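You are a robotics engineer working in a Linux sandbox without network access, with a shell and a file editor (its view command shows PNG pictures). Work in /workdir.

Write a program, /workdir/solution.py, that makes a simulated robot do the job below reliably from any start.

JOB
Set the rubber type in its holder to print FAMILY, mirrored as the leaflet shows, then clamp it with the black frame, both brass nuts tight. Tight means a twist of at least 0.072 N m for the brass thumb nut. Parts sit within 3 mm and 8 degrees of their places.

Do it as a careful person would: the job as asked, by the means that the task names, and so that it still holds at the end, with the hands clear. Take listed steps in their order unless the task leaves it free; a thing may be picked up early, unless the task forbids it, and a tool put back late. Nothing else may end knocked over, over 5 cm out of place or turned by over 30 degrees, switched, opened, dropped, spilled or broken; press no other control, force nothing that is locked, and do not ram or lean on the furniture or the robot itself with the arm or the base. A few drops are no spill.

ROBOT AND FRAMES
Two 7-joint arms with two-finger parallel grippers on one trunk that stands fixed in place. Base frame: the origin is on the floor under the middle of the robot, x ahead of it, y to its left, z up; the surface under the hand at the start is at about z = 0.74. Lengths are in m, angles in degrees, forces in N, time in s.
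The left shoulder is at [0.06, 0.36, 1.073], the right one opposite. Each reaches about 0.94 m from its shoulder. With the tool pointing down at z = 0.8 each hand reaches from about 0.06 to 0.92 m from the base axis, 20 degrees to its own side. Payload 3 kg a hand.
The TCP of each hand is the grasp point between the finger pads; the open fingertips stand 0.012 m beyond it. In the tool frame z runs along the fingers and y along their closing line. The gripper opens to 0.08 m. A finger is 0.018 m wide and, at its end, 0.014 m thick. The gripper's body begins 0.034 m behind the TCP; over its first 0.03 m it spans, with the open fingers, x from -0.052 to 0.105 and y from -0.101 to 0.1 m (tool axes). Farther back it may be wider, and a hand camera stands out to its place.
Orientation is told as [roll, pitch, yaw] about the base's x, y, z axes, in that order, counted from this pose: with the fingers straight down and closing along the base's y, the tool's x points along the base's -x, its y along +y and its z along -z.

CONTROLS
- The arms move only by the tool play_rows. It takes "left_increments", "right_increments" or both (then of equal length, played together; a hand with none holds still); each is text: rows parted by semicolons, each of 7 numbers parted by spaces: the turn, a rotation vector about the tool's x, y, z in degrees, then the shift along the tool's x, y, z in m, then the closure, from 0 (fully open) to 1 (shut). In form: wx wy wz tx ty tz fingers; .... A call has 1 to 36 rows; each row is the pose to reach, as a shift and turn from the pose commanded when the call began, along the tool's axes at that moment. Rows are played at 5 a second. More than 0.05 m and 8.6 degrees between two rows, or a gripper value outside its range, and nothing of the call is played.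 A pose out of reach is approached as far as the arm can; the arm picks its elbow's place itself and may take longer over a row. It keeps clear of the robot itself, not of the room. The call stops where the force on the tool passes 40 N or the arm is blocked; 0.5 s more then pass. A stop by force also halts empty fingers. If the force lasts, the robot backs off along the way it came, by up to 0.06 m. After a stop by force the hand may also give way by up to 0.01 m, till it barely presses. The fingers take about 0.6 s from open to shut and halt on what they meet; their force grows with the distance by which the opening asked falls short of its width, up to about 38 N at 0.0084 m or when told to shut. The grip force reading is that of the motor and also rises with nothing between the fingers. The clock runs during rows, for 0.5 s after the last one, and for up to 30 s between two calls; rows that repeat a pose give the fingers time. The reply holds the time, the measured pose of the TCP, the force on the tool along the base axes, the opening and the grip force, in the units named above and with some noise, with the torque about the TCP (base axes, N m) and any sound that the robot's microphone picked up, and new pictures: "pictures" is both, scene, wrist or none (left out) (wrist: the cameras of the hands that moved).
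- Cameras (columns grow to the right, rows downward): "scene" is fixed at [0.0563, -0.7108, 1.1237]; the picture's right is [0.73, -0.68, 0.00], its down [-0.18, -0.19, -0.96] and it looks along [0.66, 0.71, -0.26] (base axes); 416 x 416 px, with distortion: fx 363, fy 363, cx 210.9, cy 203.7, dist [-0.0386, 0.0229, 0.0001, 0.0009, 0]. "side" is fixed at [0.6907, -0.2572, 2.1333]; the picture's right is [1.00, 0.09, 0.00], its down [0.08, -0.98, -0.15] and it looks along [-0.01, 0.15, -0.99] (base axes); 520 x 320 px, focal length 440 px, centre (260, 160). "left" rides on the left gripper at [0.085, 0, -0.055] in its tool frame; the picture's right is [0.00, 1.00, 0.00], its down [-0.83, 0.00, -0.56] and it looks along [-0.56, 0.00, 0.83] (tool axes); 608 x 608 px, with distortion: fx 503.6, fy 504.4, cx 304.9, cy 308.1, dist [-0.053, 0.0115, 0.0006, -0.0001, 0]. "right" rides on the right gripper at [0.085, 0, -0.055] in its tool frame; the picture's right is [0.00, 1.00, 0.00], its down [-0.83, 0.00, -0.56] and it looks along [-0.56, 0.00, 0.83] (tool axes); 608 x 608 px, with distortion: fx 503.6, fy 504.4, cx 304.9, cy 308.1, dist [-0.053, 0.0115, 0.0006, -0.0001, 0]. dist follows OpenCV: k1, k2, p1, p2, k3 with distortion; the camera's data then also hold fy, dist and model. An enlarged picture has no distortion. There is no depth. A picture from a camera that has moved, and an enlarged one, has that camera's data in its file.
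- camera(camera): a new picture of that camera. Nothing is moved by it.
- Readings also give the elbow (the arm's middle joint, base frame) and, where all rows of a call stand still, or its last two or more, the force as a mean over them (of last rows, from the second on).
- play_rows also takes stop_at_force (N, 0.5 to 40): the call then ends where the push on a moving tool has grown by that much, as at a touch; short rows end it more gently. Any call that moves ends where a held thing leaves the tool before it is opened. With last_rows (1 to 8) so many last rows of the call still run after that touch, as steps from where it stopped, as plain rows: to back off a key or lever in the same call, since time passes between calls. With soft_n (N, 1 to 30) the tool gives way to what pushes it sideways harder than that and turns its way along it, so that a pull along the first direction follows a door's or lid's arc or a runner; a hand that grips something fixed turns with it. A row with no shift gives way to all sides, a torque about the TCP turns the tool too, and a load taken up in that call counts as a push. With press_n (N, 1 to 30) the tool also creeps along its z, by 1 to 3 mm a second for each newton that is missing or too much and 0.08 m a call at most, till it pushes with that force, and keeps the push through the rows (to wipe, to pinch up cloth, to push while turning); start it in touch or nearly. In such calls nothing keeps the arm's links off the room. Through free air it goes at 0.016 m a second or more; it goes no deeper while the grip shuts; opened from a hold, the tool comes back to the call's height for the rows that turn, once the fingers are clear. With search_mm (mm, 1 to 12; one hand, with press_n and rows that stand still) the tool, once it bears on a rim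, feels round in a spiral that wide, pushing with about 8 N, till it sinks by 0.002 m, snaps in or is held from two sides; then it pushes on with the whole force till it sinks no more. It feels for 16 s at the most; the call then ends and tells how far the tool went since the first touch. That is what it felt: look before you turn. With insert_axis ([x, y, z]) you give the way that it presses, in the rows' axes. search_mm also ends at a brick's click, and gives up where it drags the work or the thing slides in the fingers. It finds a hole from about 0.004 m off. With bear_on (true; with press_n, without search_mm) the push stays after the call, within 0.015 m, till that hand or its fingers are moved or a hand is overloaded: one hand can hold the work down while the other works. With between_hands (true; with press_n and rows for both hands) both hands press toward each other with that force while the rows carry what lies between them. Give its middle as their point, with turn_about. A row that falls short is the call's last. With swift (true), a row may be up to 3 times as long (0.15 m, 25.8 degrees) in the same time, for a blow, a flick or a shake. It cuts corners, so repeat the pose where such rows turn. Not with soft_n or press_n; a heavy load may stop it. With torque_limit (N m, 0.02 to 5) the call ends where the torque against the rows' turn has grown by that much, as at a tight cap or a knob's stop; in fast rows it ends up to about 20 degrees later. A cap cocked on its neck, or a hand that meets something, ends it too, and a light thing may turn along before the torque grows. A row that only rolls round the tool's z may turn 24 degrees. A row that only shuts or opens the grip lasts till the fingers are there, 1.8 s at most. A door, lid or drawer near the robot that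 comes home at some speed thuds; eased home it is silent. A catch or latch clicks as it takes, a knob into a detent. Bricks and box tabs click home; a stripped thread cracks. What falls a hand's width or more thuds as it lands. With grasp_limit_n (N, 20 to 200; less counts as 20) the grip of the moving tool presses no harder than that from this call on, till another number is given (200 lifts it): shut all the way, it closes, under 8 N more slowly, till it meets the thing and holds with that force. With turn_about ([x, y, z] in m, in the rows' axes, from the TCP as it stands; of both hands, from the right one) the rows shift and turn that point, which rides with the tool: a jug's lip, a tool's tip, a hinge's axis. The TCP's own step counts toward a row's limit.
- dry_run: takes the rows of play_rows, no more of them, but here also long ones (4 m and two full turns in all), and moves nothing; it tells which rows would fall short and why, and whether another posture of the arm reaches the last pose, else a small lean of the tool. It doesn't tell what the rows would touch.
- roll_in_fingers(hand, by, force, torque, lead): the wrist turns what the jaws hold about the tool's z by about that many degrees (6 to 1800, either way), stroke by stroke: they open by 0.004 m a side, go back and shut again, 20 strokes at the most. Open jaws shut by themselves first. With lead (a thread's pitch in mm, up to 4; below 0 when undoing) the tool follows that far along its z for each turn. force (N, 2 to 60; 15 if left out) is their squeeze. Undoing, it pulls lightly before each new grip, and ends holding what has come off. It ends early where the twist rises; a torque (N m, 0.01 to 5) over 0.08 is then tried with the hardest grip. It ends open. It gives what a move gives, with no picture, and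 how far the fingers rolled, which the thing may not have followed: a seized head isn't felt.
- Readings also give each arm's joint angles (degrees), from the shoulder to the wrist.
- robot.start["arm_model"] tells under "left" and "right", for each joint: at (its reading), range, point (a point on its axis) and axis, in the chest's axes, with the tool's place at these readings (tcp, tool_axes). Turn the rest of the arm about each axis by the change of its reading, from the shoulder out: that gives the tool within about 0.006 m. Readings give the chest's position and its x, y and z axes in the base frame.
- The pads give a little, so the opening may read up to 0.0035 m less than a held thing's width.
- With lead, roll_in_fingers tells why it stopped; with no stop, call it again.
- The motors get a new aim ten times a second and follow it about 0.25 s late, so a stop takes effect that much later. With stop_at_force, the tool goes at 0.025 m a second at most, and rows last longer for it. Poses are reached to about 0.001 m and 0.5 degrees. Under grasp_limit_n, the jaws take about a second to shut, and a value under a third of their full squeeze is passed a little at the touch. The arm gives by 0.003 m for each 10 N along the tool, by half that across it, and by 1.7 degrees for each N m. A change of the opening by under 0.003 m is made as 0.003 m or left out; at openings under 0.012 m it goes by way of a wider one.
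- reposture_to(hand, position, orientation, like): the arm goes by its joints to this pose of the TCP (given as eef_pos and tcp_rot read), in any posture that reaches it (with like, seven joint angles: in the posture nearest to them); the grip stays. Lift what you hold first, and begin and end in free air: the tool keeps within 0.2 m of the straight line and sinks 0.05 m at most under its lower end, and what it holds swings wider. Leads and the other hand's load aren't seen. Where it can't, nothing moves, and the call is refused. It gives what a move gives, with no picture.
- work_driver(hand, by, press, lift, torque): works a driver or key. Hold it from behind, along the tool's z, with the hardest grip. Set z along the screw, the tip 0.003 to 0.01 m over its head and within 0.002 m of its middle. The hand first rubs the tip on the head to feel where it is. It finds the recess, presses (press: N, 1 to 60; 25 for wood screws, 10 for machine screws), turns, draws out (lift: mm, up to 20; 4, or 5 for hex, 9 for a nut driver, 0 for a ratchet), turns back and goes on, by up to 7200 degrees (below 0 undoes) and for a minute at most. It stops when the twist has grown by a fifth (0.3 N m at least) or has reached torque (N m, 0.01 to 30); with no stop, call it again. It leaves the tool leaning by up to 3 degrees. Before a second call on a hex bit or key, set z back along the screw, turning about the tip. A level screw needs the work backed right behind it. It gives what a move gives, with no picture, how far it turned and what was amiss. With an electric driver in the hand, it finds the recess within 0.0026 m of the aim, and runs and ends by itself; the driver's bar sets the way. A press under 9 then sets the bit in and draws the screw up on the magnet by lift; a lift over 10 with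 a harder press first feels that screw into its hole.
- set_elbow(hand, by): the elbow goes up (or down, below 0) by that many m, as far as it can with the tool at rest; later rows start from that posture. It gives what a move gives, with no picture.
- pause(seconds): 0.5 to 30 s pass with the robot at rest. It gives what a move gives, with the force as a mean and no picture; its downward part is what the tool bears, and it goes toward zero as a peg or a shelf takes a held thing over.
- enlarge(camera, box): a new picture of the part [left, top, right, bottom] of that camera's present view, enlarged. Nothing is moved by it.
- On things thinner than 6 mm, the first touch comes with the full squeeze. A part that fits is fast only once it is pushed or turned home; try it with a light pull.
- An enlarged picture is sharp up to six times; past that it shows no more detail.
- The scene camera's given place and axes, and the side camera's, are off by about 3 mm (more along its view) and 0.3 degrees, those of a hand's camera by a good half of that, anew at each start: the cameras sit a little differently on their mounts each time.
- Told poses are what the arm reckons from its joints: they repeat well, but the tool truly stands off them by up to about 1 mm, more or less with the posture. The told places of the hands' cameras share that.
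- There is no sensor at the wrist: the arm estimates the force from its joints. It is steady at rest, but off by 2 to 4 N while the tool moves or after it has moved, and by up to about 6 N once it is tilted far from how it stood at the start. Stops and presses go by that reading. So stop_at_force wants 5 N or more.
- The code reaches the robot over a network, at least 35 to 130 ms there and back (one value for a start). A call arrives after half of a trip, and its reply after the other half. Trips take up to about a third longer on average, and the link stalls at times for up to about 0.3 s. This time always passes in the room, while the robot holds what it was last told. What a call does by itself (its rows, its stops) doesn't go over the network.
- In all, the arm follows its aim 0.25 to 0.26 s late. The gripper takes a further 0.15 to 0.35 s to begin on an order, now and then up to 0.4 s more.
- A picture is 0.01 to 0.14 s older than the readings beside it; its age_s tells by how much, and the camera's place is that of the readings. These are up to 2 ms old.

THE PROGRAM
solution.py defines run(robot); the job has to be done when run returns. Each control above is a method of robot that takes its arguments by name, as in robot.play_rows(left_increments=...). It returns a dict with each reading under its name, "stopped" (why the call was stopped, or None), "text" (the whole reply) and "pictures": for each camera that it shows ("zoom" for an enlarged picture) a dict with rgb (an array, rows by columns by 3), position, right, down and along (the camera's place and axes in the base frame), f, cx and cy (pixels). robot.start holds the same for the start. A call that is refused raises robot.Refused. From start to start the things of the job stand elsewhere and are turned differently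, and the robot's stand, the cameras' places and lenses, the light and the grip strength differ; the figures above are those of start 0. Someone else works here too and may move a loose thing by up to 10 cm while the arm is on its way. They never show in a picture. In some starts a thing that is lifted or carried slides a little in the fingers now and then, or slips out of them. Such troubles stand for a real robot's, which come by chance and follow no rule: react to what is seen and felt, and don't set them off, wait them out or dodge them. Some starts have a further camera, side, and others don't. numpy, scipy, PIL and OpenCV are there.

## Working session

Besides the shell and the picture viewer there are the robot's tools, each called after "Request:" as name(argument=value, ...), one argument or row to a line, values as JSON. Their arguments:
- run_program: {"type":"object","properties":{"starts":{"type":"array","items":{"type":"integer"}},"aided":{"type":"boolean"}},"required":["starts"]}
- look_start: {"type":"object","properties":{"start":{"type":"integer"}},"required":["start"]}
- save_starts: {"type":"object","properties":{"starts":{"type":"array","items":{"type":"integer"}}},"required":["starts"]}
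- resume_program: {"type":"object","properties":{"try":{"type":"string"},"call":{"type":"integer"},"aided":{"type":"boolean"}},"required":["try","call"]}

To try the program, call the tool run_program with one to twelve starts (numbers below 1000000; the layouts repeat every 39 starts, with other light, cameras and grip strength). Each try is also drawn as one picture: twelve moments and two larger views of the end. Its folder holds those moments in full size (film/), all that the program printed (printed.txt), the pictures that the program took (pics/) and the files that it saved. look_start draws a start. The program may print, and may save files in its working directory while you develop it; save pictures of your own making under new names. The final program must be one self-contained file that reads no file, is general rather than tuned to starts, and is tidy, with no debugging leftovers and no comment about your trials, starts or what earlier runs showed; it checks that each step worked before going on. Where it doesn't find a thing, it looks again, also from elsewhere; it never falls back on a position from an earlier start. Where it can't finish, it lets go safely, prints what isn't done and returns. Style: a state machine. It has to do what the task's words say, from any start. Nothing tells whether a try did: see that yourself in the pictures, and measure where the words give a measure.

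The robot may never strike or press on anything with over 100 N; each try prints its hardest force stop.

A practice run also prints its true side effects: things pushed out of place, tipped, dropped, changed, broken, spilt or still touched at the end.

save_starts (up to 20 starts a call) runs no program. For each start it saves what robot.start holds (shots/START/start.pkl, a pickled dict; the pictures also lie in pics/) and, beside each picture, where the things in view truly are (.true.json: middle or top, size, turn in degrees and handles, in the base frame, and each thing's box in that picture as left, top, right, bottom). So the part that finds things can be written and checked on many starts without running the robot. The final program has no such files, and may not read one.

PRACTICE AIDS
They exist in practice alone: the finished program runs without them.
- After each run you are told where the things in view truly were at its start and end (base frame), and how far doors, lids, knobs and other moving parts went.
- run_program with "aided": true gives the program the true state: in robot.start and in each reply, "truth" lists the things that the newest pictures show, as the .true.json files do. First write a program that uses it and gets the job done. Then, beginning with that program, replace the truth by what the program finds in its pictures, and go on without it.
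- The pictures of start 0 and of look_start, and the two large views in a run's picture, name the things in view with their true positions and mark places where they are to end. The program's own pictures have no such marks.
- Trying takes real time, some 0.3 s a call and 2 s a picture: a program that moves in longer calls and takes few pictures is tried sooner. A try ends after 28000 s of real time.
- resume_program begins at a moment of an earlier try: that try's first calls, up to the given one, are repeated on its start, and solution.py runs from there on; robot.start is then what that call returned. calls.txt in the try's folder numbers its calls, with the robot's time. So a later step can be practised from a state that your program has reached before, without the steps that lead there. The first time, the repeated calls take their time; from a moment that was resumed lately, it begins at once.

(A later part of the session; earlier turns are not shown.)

View /tmp/b.png

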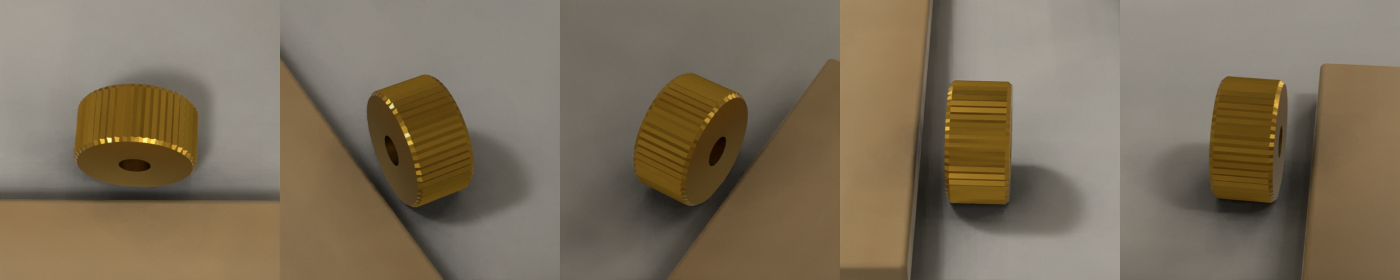

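```bash
cd /workdir; ls; ls dev runs; cat dev/base.py; cat dev/cal.py; cat dev/mont.py
```

```text
dev
pics
runs
shots
solution.py
start0
tab.py
tab.txt
tab2.py
dev:
base.py
cal.py
mont.py

runs:
003_start3
004_start0
005_start11
006_start11
007_start22
008_start3
import math, pickle, time
import cv2
import numpy as np
from scipy.spatial.transform import Rotation
DOWN = np.diag([-1.0, 1.0, -1.0])
UP = np.array([0.0, 0.0, 1.0])
def turn(v): return cv2.Rodrigues(np.asarray(v, float))[0]
def turn_of(m): return Rotation.from_matrix(m).as_rotvec()
def rot_z(d): return turn([0,0,math.radians(d)])
def ori(r=0,p=0,y=0): return Rotation.from_euler('xyz',[r,p,y],degrees=True).as_matrix()@DOWN
def split(R):
    ax=np.cross(UP,-R[:,2]); s=np.linalg.norm(ax)
    swing=ax/max(s,1e-9)*math.atan2(s,-R[2,2])
    F=turn(-swing)@R@DOWN
    return swing, math.degrees(math.atan2(F[1,0],F[0,0]))
class Arm:
    def __init__(s,robot,side):
        s.r=robot; s.side=side; s.last=robot.start; s.g=min(max(1-robot.start[side+'_opening']/0.08,0),1)
        s.mid=60 if side=='right' else -60
    def pose(s):
        return np.array(s.last[s.side+'_eef_pos']), ori(*s.last[s.side+'_tcp_rot'])
    def un(s,y): return (y-s.mid+180)%360-180+s.mid
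    def rows(s,p,R,g=None,v=0.04,w=7,hold=1):
        p0,Ra=s.pose(); g=s.g if g is None else g
        s0,y0=split(Ra); s1,y1=split(R); y0=s.un(y0); y1=s.un(y1)
        n=max(1,int(math.ceil(max(np.linalg.norm(p-p0)/v,(abs(y1-y0)+np.degrees(np.linalg.norm(s1-s0)))/w))))
        out=[]
        for f in [(i+1)/n for i in range(n)]+[1]*hold:
            Rf=turn(s0+f*(s1-s0))@rot_z(y0+f*(y1-y0))@DOWN
            out.append((p0+f*(p-p0),Rf,g))
        return out
    def play(s,rows,**k):
        p0,Ra=s.pose()
        t=';'.join(' '.join(f'{x:.5f}' for x in [*np.degrees(turn_of(Ra.T@R)),*(Ra.T@(p-p0)),g]) for p,R,g in rows)
        s.last=s.r.play_rows(**{s.side+'_increments':t},pictures='none',**k)
        if s.last['stopped']: print('STOP',s.side,s.last['stopped'],s.pose()[0])
        return s.last
    def go(s,p,R,g=None,v=0.04,w=7,hold=1,**k):
        p=np.array(p,float)
        while True:
            rows=s.rows(p,R,g,v,w,hold)
            if len(rows)<=24+hold: break
            if s.play(rows[:22])['stopped']: return s.last
        if g is not None: s.g=g
        return s.play(rows,**k)
    def look(s): return s.r.camera(camera=s.side)
    def st(s):
        return ' '.join(f"{k}={s.last[s.side+'_'+k]}" for k in ['eef_pos','tcp_rot','force','torque','opening','gripper_force'])
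def find(tr,name): return [t for t in tr if name in t['name']]
CAMT=np.array([0.085,0,-0.055]); ALONG=np.array([-0.5624,0,0.8269])
def campose(a):
    p,R=a.pose(); return p+R@CAMT, R@np.array([0,1,0.]), R@np.array([-.8269,0,-.5624]), R@ALONG
def view(a,P,yaw,pitch,D,roll=0,**k):
    R=ori(roll,pitch,yaw); p=np.array(P)-D*(R@ALONG)-R@CAMT
    return a.go(p,R,hold=2,**k)
def tag(z,a):
    z['tcp']=a.pose(); z['side']=a.side; z['opening']=a.last[a.side+'_opening']; z['joints']=a.last[a.side+'_joint angles']; return z
def zoom(a,P,size):
    c,r,d,l=campose(a); q=np.array(P)-c; z=q@l
    u=304.9+503.6*(q@r)/z; v=308+503.6*(q@d)/z; h=max(503.6*size/z/2,51)
    h=min(h,303); u=min(max(u,h),608-h); v=min(max(v,h),608-h)
    res=a.r.enlarge(camera=a.side,box=[int(u-h),int(v-h),int(u-h)+int(2*h),int(v-h)+int(2*h)])
    return tag(res['pictures']['zoom'],a)
def full(a): return tag(a.look()['pictures'][a.side],a)
import sys; sys.path.insert(0,'/workdir/dev')
from base import *
from scipy.optimize import least_squares
from mont import mont
class View:
    def __init__(s,z):
        K=np.array([[z['f'],0,z['cx']],[0,z.get('fy',z['f']),z['cy']],[0,0,1]])
        rgb=z['rgb']; s.zoom='dist' not in z
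        if not s.zoom: rgb=cv2.undistort(rgb,K,z['dist'])
        s.rgb=rgb; s.f=K[[0,1],[0,1]]; s.f0=s.f; s.c=K[:2,2].copy()
        u,_,vt=np.linalg.svd(np.array([z['right'],z['down'],z['along']])); s.A0=u@vt; s.p0=np.array(z['position'])
        s.A=s.A0; s.p=s.p0; s.z=z; s.off=0
        s.log=np.log(cv2.GaussianBlur(rgb.astype(np.float32),(0,0),0.8)+12)
    def set(s,d,e=np.zeros(6),off=0):
        s.p=s.p0+s.A0.T@d[:3]+e[:3]; s.A=turn(d[3:]).T@s.A0@turn(e[3:]).T; s.off=off
    def proj(s,P):
        q=(P-s.p)@s.A.T; return q[...,:2]/q[...,2:]*s.f+s.c+s.off
    def back(s,uv,z):
        d=np.c_[(np.atleast_2d(uv)-s.c-s.off)/s.f,np.ones(len(np.atleast_2d(uv)))]@s.A
        return s.p+d*((z-s.p[2])/d[:,2:])
    def rect(s,R,t,half,res):
        g=np.mgrid[-half[1]:half[1]:res,-half[0]:half[0]:res]
        P=np.stack([g[1],-g[0],0*g[0]],-1)@R.T+t; uv=s.proj(P).astype(np.float32)
        return cv2.remap(s.rgb,uv[...,0],uv[...,1],cv2.INTER_LINEAR)
def line(a,b,n1,n2,r,n,trim=0.12):
    a,b=np.array(a,float),np.array(b,float); f=np.linspace(trim,1-trim,n)[:,None]
    t=(b-a)/np.linalg.norm(b-a)
    return np.c_[a+f*(b-a),np.tile(np.r_[t,n1,n2,r],(n,1))]
def ring(hx,hy,z,nz,r,n,cx=0,cy=0,sgn=1,trim=0.12):
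    o=[]
    for s in (1,-1):
        o.append(line([cx-hx,cy+s*hy,z],[cx+hx,cy+s*hy,z],[0,0,nz],[0,s*sgn,0],r,n[0],trim))
        o.append(line([cx+s*hx,cy-hy,z],[cx+s*hx,cy+hy,z],[0,0,nz],[s*sgn,0,0],r,n[1],trim))
    return o
def posts(hx,hy,z0,z1,r,n):
    return [line([a*hx,b*hy,z0],[a*hx,b*hy,z1],[a,0,0],[0,b,0],r,n,0.2) for a in (1,-1) for b in (1,-1)]
def circle(cx,cy,z,rad,nz,sgn,r,n):
    a=np.arange(n)*2*np.pi/n; c,s=np.cos(a),np.sin(a); o=0*a
    return [np.c_[cx+rad*c,cy+rad*s,z+o,-s,c,o,o,o,o+nz,sgn*c,sgn*s,o,o+r]]
def hits(P,eye,lo,hi):
    d=eye-P; d=np.where(abs(d)<1e-9,1e-9,d)
    a,b=(np.array(lo)-P)/d,(np.array(hi)-P)/d
    t0=np.minimum(a,b).max(1); t1=np.maximum(a,b).min(1)
    return (t1>t0)&(t1>0)&(t0<1)
def outline(E,eye):
    P,T,N1,N2,r=E[:,:3],E[:,3:6],E[:,6:9],E[:,9:12],E[:,12:13]
    v=eye-P; v/=np.linalg.norm(v,axis=1,keepdims=True)
    f1,f2=(v*N1).sum(1),(v*N2).sum(1)
    m=np.cross(T,v); m/=np.linalg.norm(m,axis=1,keepdims=True)+1e-9
    m*=np.sign((m*(N1+N2)).sum(1))[:,None]
    both=(f1>0)&(f2>0)
    m[both]=(N1+N2)[both]*0.7071
    return P-r*(N1+N2)+r*m,((f1>0.12)|(f2>0.12))&~(both&(np.minimum(f1,f2)<0.08)),both
def search(v,uv,nr,rng):
    k=np.arange(-rng-1,rng+1.01,0.5); tg=nr[:,::-1]*[1,-1]; prof=0
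    for o in (-2,0,2):
        g=(uv[:,None]+k[None,:,None]*nr[:,None]+o*tg[:,None]).astype(np.float32)
        prof=prof+cv2.remap(v.log,g[...,0],g[...,1],cv2.INTER_LINEAR)/3
    d=np.linalg.norm(prof[:,4:]-prof[:,:-4],axis=2)/2; k=k[2:-2]
    w=d*np.exp(-0.5*(k/rng*1.2)**2); i=w.argmax(1).clip(1,len(k)-2); n=np.arange(len(i))
    a,b,c=d[n,i-1],d[n,i],d[n,i+1]
    return k[i]+0.5*np.clip(0.5*(a-c)/np.minimum(a-2*b+c,-1e-9),-1,1),b
def fingers_hide(v,P):
    p,R=v.z['tcp']; Q=(P-p)@R; e=(v.p0-p)@R; h=v.z['opening']/2; m=np.zeros(len(P),bool)
    for s in (1,-1):
        y=sorted([s*(h-0.003),s*(h+0.03)]); m|=hits(Q,e,[-0.014,y[0],-0.04],[0.014,y[1],0.014])
    return m
def match(v,E,boxes,R,t,rng_mm):
    eye=(v.p-t)@R; Q,vis,both=outline(E,eye)
    for lo,hi in boxes: vis&=~hits(E[:,:3],eye,np.array(lo)+1e-4,np.array(hi)-1e-4)
    W=Q@R.T+t; uv=v.proj(W); vis&=(uv>12).all(1)&(uv<596).all(1)&~fingers_hide(v,W)
    i=np.nonzero(vis)[0]
    if len(i)<5: return None
    tg=v.proj(W[i]+1e-3*E[i,3:6]@R.T)-uv[i]; tg/=np.linalg.norm(tg,axis=1,keepdims=True); nr=tg[:,::-1]*[1,-1]
    sc=v.f[0]/np.linalg.norm(v.p-W[i].mean(0))/1000
    o,g=search(v,uv[i],nr,max(2,rng_mm*sc)); k=g>0.012
    return i[k],(uv[i]+o[:,None]*nr)[k],nr[k],sc,np.minimum(g[k]/0.04,1)
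def draw(v,E,m,R,t):
    im=v.rgb[...,::-1].copy()
    if m is not None:
        uv=v.proj(outline(E,(v.p-t)@R)[0][m[0]]@R.T+t)
        for a,b in zip(uv,m[1]):
            cv2.circle(im,tuple((a*16).astype(int)),20,(0,255,0),-1,cv2.LINE_AA,4); cv2.circle(im,tuple((b*16).astype(int)),10,(0,0,255),-1,cv2.LINE_AA,4)
    return im[::-1,::-1]
def bundle(groups,dims,free,mounts,ranges=(3,2,1.2,0.8,0.5,0.5),fixmount=False,slack=(0.3,0.05)):
    """groups: list of dict(build,R,t,views); units mm"""
    views=[v for g in groups for v in g['views']]; keys={}
    for v in views: keys.setdefault((v.z['side'],tuple(v.p0.round(4))),len(keys))
    nf,ng=len(free),len(groups)
    x=np.zeros(nf+13+6*ng+6*len(keys)); x[:nf]=[dims[k] for k in free]; x[nf:nf+13]=mounts
    S=np.r_[[1e-3]*3,[np.pi/180]*3]
    def unpack(x):
        d=dict(dims); d.update(zip(free,x[:nf])); m=x[nf:nf+13]
        for v in views:
            k=nf+13+6*ng+6*keys[(v.z['side'],tuple(v.p0.round(4)))]
            v.f=v.f0*(1+d.get(('fz_' if v.zoom and 'fz_' in d else 'ff_')+('' if v.z['side']=='right' else 'l'),0)/100)
            v.set((m[:6] if v.z['side']=='right' else m[6:12])*S,x[k:k+6]*S,m[12])
        out=[]
        for j,g in enumerate(groups):
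            e=x[nf+13+6*j:nf+19+6*j]*S
            out.append((*g['build']({k:a/1000 for k,a in d.items()}),turn(e[3:])@g['R'],g['t']+e[:3]))
        return d,out
    for rng in ranges:
        d,out=unpack(x); M=[[match(v,*o,rng) for v in g['views']] for g,o in zip(groups,out)]
        def res(x):
            d,out=unpack(x); r=[]
            for g,(E,B,R,t),ms in zip(groups,out,M):
                for v,m in zip(g['views'],ms):
                    if m is None: continue
                    uv=v.proj(outline(E[m[0]],(v.p-t)@R)[0]@R.T+t); e=((uv-m[1])*m[2]).sum(1)/m[3]/(rng/4)
                    r.append(m[4]*np.sign(e)*np.sqrt(np.log1p(e*e)))
            r.append((x[nf+13+6*ng:].reshape(-1,6)/np.repeat(slack,3)).ravel()*2)
            r.append((x[nf:nf+13]-mounts)/(1e-3 if fixmount else np.r_[([2]*3+[.2]*3)*2,1])*2)
            r.append((x[:nf]-[dims[k] for k in free])/2)
            return np.concatenate(r)
        x=least_squares(res,x,max_nfev=5).x
    d,out=unpack(x)
    print({k:round(float(d[k]),2) for k in free}); print('mount',x[nf:nf+13].round(2))
    for o in out: print('pose',(o[3]*1000).round(2),Rotation.from_matrix(o[2]).as_euler('xyz',degrees=True).round(2))
    print('slack sd',x[nf+13+6*ng:].reshape(-1,6).std(0).round(3))
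    return d,x[nf:nf+13],out,M
def holder(d):
    E=ring(d['hx'],d['hy'],0,1,d['hr'],(40,10))
    B=[]
    for k in range(6 if d.get('pockets',0) else 0):
        c=(k-2.5)*d['pitch']; E+=ring(d['px'],d['py'],0,1,d['pr'],(5,6),cx=c,sgn=-1,trim=0.15)
    return np.vstack(E),B
def frame(d):
    E=ring(d['fx'],d['fy'],0,1,d['fr'],(40,10))+ring(d['fx'],d['fy'],-d['fz'],-1,d['fr'],(40,10))+ring(d['wx'],d['wy'],0,1,d['fr'],(30,8),sgn=-1)+ring(d['wx'],d['wy'],-d['fz'],-1,d['fr'],(30,8),sgn=-1)
    for s in (1,-1): E+=circle(s*d['holex'],0,0,d['holer'],1,-1,0,16)
    B=[([-d['fx'],d['wy'],-d['fz']],[d['fx'],d['fy'],0]),([-d['fx'],-d['fy'],-d['fz']],[d['fx'],-d['wy'],0]),([d['wx'],-d['fy'],-d['fz']],[d['fx'],d['fy'],0]),([-d['fx'],-d['fy'],-d['fz']],[-d['wx'],d['fy'],0])]
    return np.vstack(E),B
def block(d):
    x,y,Y,h,H,r=d['bx'],d['by'],d['bY'],d['bh'],d['bH'],d['br']
    E=ring(x,y,H,1,r,(8,8))+posts(x,y,h,H,r,8)+ring(x,Y,0,-1,r,(8,10))+ring(x,Y,h,1,r,(8,10))+posts(x,Y,0,h,r,3)
    return np.vstack(E),[([-x,-y,0],[x,y,H]),([-x,-Y,0],[x,Y,h])]
def block(d):
    x,y,Y,h,H,r=d['bx'],d['by'],d['bY'],d['bh'],d['bH'],d['br']
    E=ring(d['qx'],d['qy'],d['qH'],1,0,(8,8))+posts(x,y,h,H,r,8)+ring(x,Y,0,-1,r,(8,10))+ring(x,Y,h,1,r,(8,10))+posts(x,Y,0,h,r,3)
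    for s in (1,-1): E.append(line([-x,s*(y+1e-5),d['bc']],[x,s*(y+1e-5),d['bc']],[0,0,1],[0,s,0],0,6))
    return np.vstack(E),[([-x,-y,0],[x,y,H]),([-x,-Y,0],[x,Y,h]),([-0.007,-0.0095,H],[0.007,0.0095,0.031])]
import sys,cv2,numpy as np
def mont(files,out,cols=2,rot=False,size=None):
    ims=[cv2.imread(f) if isinstance(f,str) else f for f in files]
    if rot: ims=[i[::-1,::-1] for i in ims]
    if size: ims=[cv2.resize(i,(size,size),interpolation=cv2.INTER_AREA) for i in ims]
    H=max(i.shape[0] for i in ims); W=max(i.shape[1] for i in ims)
    rows=(len(ims)+cols-1)//cols
    M=np.zeros((rows*H,cols*W,3),np.uint8)
    for k,i in enumerate(ims): M[k//cols*H:k//cols*H+i.shape[0],k%cols*W:k%cols*W+i.shape[1]]=i
    cv2.imwrite(out,M)
if __name__=='__main__':
    a=sys.argv
    mont(a[5:],a[1],int(a[2]),a[3]=='1',int(a[4]) or None)
```

```bash
cd /workdir; cat tab2.py; python3 tab2.py | head -150; grep -A13 '== 0 ' tab.txt
```

```text
import json,pickle,glob
for i in range(39):
    t=json.load(open(f'shots/{i}/pics/000_scene.true.json'))['things']
    h=[x for x in t if 'holder' in x['name']][0]['centre']
    out=[]
    for x in t:
        if x['tilt']!=0:
            out.append(f"{x['name'].split()[-1]}:t{x['tilt']} y{x['yaw']:.0f} rel({x['centre'][0]-h[0]:.3f},{x['centre'][1]-h[1]:.3f},{x['centre'][2]})")
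    print(i,h[:2],len([x for x in t if 'sticker' not in x['name']]),' | '.join(out))
0 [0.665, -0.07] 12 a:t18 y35 rel(0.109,-0.325,0.761) | y:t26 y72 rel(0.164,-0.221,0.761)
1 [0.615, 0.03] 11 i:t90 y-18 rel(0.183,0.090,0.751) | y:t90 y-3 rel(0.186,0.051,0.751)
2 [0.615, 0.03] 12 
3 [0.615, -0.12] 12 m:t90 y85 rel(0.082,0.335,0.751) | i:t90 y-144 rel(0.172,-0.104,0.751) | nut:t90 y87 rel(0.161,-0.275,0.75)
4 [0.615, -0.12] 11 m:t101 y180 rel(0.147,0.340,0.754) | i:t90 y-31 rel(0.185,-0.218,0.751)
5 [0.665, 0.03] 11 a:t90 y132 rel(-0.027,-0.334,0.751) | l:t20 y156 rel(-0.038,0.329,0.76)
6 [0.665, -0.02] 11 l:t20 y149 rel(0.118,0.323,0.761)
7 [0.665, 0.03] 11 
8 [0.615, -0.07] 11 y:t17 y-123 rel(0.166,-0.113,0.76)
9 [0.615, -0.02] 12 f:t19 y54 rel(0.164,0.138,0.761)
10 [0.665, 0.03] 12 m:t19 y-173 rel(0.047,0.328,0.76)
11 [0.615, -0.07] 12 
12 [0.665, 0.03] 11 a:t90 y-115 rel(0.081,-0.347,0.751)
13 [0.615, -0.07] 12 m:t20 y-5 rel(-0.016,0.327,0.76)
14 [0.615, -0.12] 12 i:t30 y83 rel(0.160,-0.159,0.762) | l:t90 y132 rel(-0.034,0.341,0.751)
15 [0.615, -0.02] 12 f:t18 y-99 rel(0.170,-0.082,0.76) | a:t21 y165 rel(0.056,-0.326,0.76) | m:t25 y40 rel(-0.045,0.320,0.762) | i:t20 y-42 rel(0.163,-0.215,0.761) | y:t17 y-132 rel(0.169,0.025,0.76)
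16 [0.615, 0.03] 12 y:t20 y-71 rel(0.169,-0.202,0.76)
17 [0.615, -0.07] 11 
18 [0.615, 0.03] 12 i:t16 y55 rel(0.169,-0.030,0.76)
19 [0.665, 0.03] 13 m:t90 y-114 rel(-0.028,0.347,0.751) | nut:t39 y-104 rel(0.156,0.214,0.751)
20 [0.665, -0.12] 11 y:t17 y-122 rel(0.167,-0.209,0.76)
21 [0.715, -0.02] 11 nut:t32 y15 rel(0.158,0.157,0.75)
22 [0.715, -0.02] 11 
23 [0.615, -0.02] 12 a:t20 y-27 rel(0.013,-0.328,0.76) | i:t90 y13 rel(0.181,-0.189,0.751)
24 [0.615, 0.08] 11 m:t90 y146 rel(0.070,0.335,0.751)
25 [0.615, 0.03] 11 f:t90 y145 rel(0.189,0.218,0.751) | m:t33 y-7 rel(-0.054,0.321,0.761) | i:t18 y91 rel(0.168,-0.116,0.76) | nut:t31 y-163 rel(0.143,-0.319,0.75)
26 [0.665, 0.03] 11 i:t16 y73 rel(0.170,-0.219,0.76) | l:t90 y55 rel(0.131,0.345,0.751)
27 [0.615, -0.02] 12 a:t22 y-167 rel(-0.045,-0.325,0.76) | i:t15 y61 rel(0.170,-0.171,0.76)
28 [0.615, -0.07] 12 l:t22 y-59 rel(0.161,0.277,0.761) | y:t20 y69 rel(0.168,-0.201,0.76)
29 [0.615, 0.03] 11 f:t19 y111 rel(0.165,0.117,0.761) | m:t90 y-75 rel(-0.036,0.346,0.751) | i:t90 y-136 rel(0.179,-0.063,0.751)
30 [0.615, -0.17] 12 a:t90 y-54 rel(0.038,-0.340,0.751) | i:t90 y43 rel(0.181,-0.177,0.751)
31 [0.715, -0.12] 11 i:t90 y-138 rel(0.174,-0.213,0.751)
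32 [0.615, -0.07] 12 a:t19 y-65 rel(0.164,-0.291,0.761) | i:t19 y63 rel(0.170,-0.189,0.76)
33 [0.665, 0.03] 11 f:t90 y-20 rel(0.187,0.011,0.751) | l:t15 y-49 rel(0.170,0.308,0.76)
34 [0.665, -0.07] 11 i:t90 y26 rel(0.178,-0.167,0.751) | l:t90 y118 rel(0.124,0.333,0.751) | y:t19 y125 rel(0.164,-0.110,0.761)
35 [0.665, -0.12] 11 f:t90 y-38 rel(0.179,0.031,0.751)
36 [0.615, 0.03] 11 y:t90 y14 rel(0.192,-0.077,0.751)
37 [0.615, -0.12] 11 i:t90 y158 rel(0.174,-0.156,0.751)
38 [0.665, -0.07] 11 nut:t90 y89 rel(0.162,0.217,0.75)
== 0 [0.5512, 0.2756, 1.0496] [0.6526, -0.1955, 0.9896] [0.0, 0.0, 0.0] [0.0, 0.0, 0.0] ['scene', 'right', 'left', 'side'] [0.0001, -0.0001, 1.0729]
    rubber type f [0.784, 0.125, 0.765] [0.022, 0.032, 0.031] 15.0 0 [0.749, 0.78]
    rubber type a [0.774, -0.395, 0.761] [0.022, 0.032, 0.031] 35.0 18 [0.74, 0.781]
    rubber type m [0.805, 0.264, 0.756] [0.022, 0.032, 0.031] 94.0 0 [0.74, 0.771]
    rubber type i [0.752, -0.287, 0.765] [0.022, 0.032, 0.031] 57.0 0 [0.749, 0.78]
    rubber type l [0.623, 0.18, 0.765] [0.022, 0.032, 0.031] -87.0 0 [0.749, 0.78]
    rubber type y [0.829, -0.291, 0.761] [0.022, 0.032, 0.031] 72.0 26 [0.74, 0.782]
    black clamp frame [0.787, -0.05, 0.753] [0.252, 0.046, 0.008] -99.0 0 [0.749, 0.757]
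    brass thumb nut [0.68, 0.13, 0.754] [0.022, 0.022, 0.011] -90.0 0 [0.749, 0.76]
    brass thumb nut [0.605, -0.319, 0.754] [0.022, 0.022, 0.011] 3.0 0 [0.749, 0.76]
    metal type holder [0.665, -0.07, 0.764] [0.256, 0.056, 0.031] -90.0 0 [0.749, 0.78]
    rubber type board [0.69, -0.07, 0.748] [0.62, 0.25, 0.016] -90.0 0 [0.74, 0.756]
    word stamp leaflet [0.947, -0.034, 0.873] [0.42, 0.193, 0.265] -91.0 0 [0.74, 1.005]
    foam sticker f [0.64, -0.573, 0.754] [0.029, 0.04, 0.007] -90.0 0 [0.751, 0.758]
```

View /workdir/start0/pics/000_scene.png

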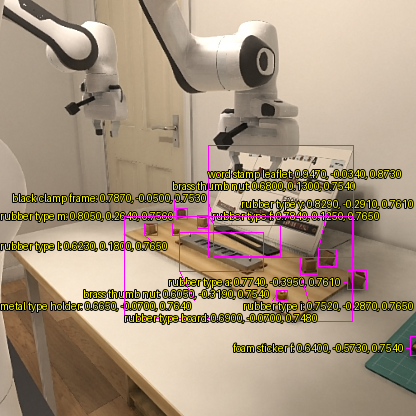

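View /workdir/start0/pics/000_right.png

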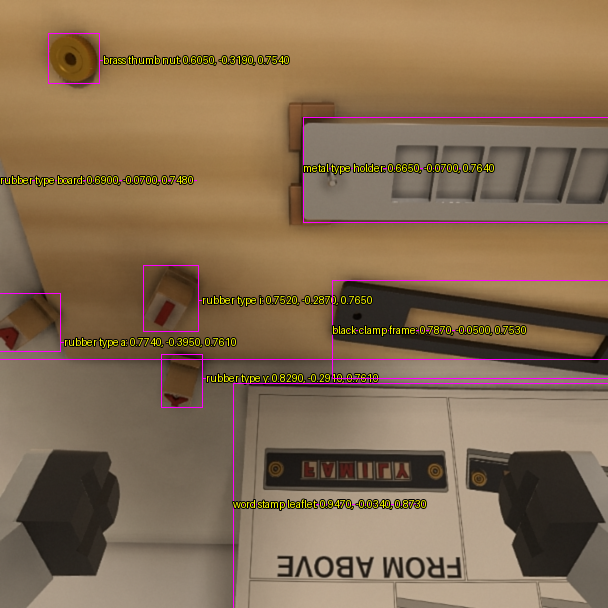

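View /workdir/start0/pics/000_left.png

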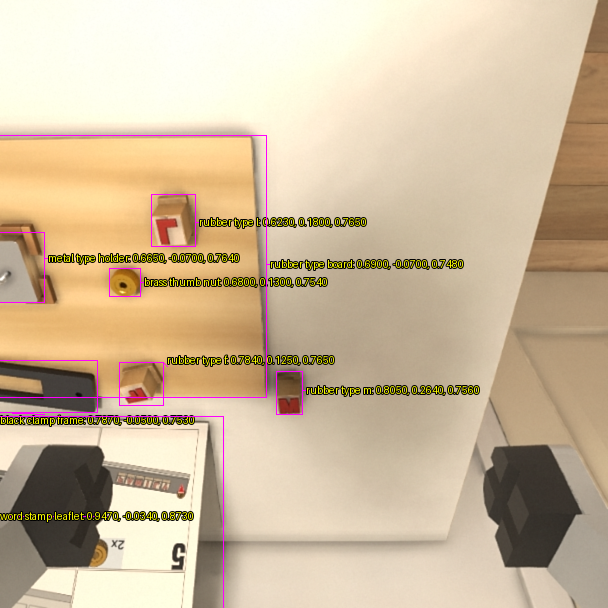

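```bash
cd /workdir; ls runs/004_start0 runs/004_start0/pics | head -80; ls pics | head -50; cat solution.py | head -60
```

```text
runs/004_start0:
calls.txt
film
film.png
log.pkl
pics
printed.txt
solution.py

runs/004_start0/pics:
000_left.json
000_left.png
000_right.json
000_right.png
000_scene.json
000_scene.png
000_side.json
000_side.png
002_right.json
002_right.png
003_zoom.json
003_zoom.png
004_zoom.json
004_zoom.png
005_zoom.json
005_zoom.png
006_zoom.json
006_zoom.png
008_right.json
008_right.png
011_right.json
011_right.png
013_right.json
013_right.png
015_right.json
015_right.png
018_right.json
018_right.png
020_right.json
020_right.png
022_left.json
022_left.png
025_left.json
025_left.png
import math, pickle, time
import cv2
import numpy as np
from scipy.spatial.transform import Rotation
DOWN = np.diag([-1.0, 1.0, -1.0])
UP = np.array([0.0, 0.0, 1.0])
def turn(v): return cv2.Rodrigues(np.asarray(v, float))[0]
def turn_of(m): return Rotation.from_matrix(m).as_rotvec()
def rot_z(d): return turn([0,0,math.radians(d)])
def ori(r=0,p=0,y=0): return Rotation.from_euler('xyz',[r,p,y],degrees=True).as_matrix()@DOWN
def split(R):
    ax=np.cross(UP,-R[:,2]); s=np.linalg.norm(ax)
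    swing=ax/max(s,1e-9)*math.atan2(s,-R[2,2])
    F=turn(-swing)@R@DOWN
    return swing, math.degrees(math.atan2(F[1,0],F[0,0]))
class Arm:
    def __init__(s,robot,side):
        s.r=robot; s.side=side; s.last=robot.start; s.g=min(max(1-robot.start[side+'_opening']/0.08,0),1)
        s.mid=60 if side=='right' else -60
    def pose(s):
        return np.array(s.last[s.side+'_eef_pos']), ori(*s.last[s.side+'_tcp_rot'])
    def un(s,y): return (y-s.mid+180)%360-180+s.mid
    def rows(s,p,R,g=None,v=0.04,w=7,hold=1):
        p0,Ra=s.pose(); g=s.g if g is None else g
        s0,y0=split(Ra); s1,y1=split(R); y0=s.un(y0); y1=s.un(y1)
        n=max(1,int(math.ceil(max(np.linalg.norm(p-p0)/v,(abs(y1-y0)+np.degrees(np.linalg.norm(s1-s0)))/w))))
        out=[]
        for f in [(i+1)/n for i in range(n)]+[1]*hold:
            Rf=turn(s0+f*(s1-s0))@rot_z(y0+f*(y1-y0))@DOWN
            out.append((p0+f*(p-p0),Rf,g))
        return out
    def play(s,rows,**k):
        p0,Ra=s.pose()
        t=';'.join(' '.join(f'{x:.5f}' for x in [*np.degrees(turn_of(Ra.T@R)),*(Ra.T@(p-p0)),g]) for p,R,g in rows)
        s.last=s.r.play_rows(**{s.side+'_increments':t},pictures='none',**k)
        if s.last['stopped']: print('STOP',s.side,s.last['stopped'],s.pose()[0])
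        return s.last
    def go(s,p,R,g=None,v=0.04,w=7,hold=1,**k):
        p=np.array(p,float)
        while True:
            rows=s.rows(p,R,g,v,w,hold)
            if len(rows)<=24+hold: break
            if s.play(rows[:22])['stopped']: return s.last
        if g is not None: s.g=g
        return s.play(rows,**k)
    def look(s): return s.r.camera(camera=s.side)
    def st(s):
        return ' '.join(f"{k}={s.last[s.side+'_'+k]}" for k in ['eef_pos','tcp_rot','force','torque','opening','gripper_force'])
def find(tr,name): return [t for t in tr if name in t['name']]
CAMT=np.array([0.085,0,-0.055]); ALONG=np.array([-0.5624,0,0.8269])
def campose(a):
    p,R=a.pose(); return p+R@CAMT, R@np.array([0,1,0.]), R@np.array([-.8269,0,-.5624]), R@ALONG
def view(a,P,yaw,pitch,D,roll=0,**k):
    R=ori(roll,pitch,yaw); p=np.array(P)-D*(R@ALONG)-R@CAMT
    return a.go(p,R,hold=2,**k)
def tag(z,a):
    z['tcp']=a.pose(); z['side']=a.side; z['opening']=a.last[a.side+'_opening']; z['joints']=a.last[a.side+'_joint angles']; return z
def zoom(a,P,size):
    c,r,d,l=campose(a); q=np.array(P)-c; z=q@l
    u=304.9+503.6*(q@r)/z; v=308+503.6*(q@d)/z; h=max(503.6*size/z/2,51)
```

```bash
cd /workdir; python3 dev/mont.py /tmp/leaf.png 2 1 0 runs/004_start0/pics/002_right.png runs/004_start0/pics/003_zoom.png runs/004_start0/pics/004_zoom.png runs/004_start0/pics/005_zoom.png runs/004_start0/pics/006_zoom.png runs/004_start0/pics/008_right.png
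```

```text
(no output)
```

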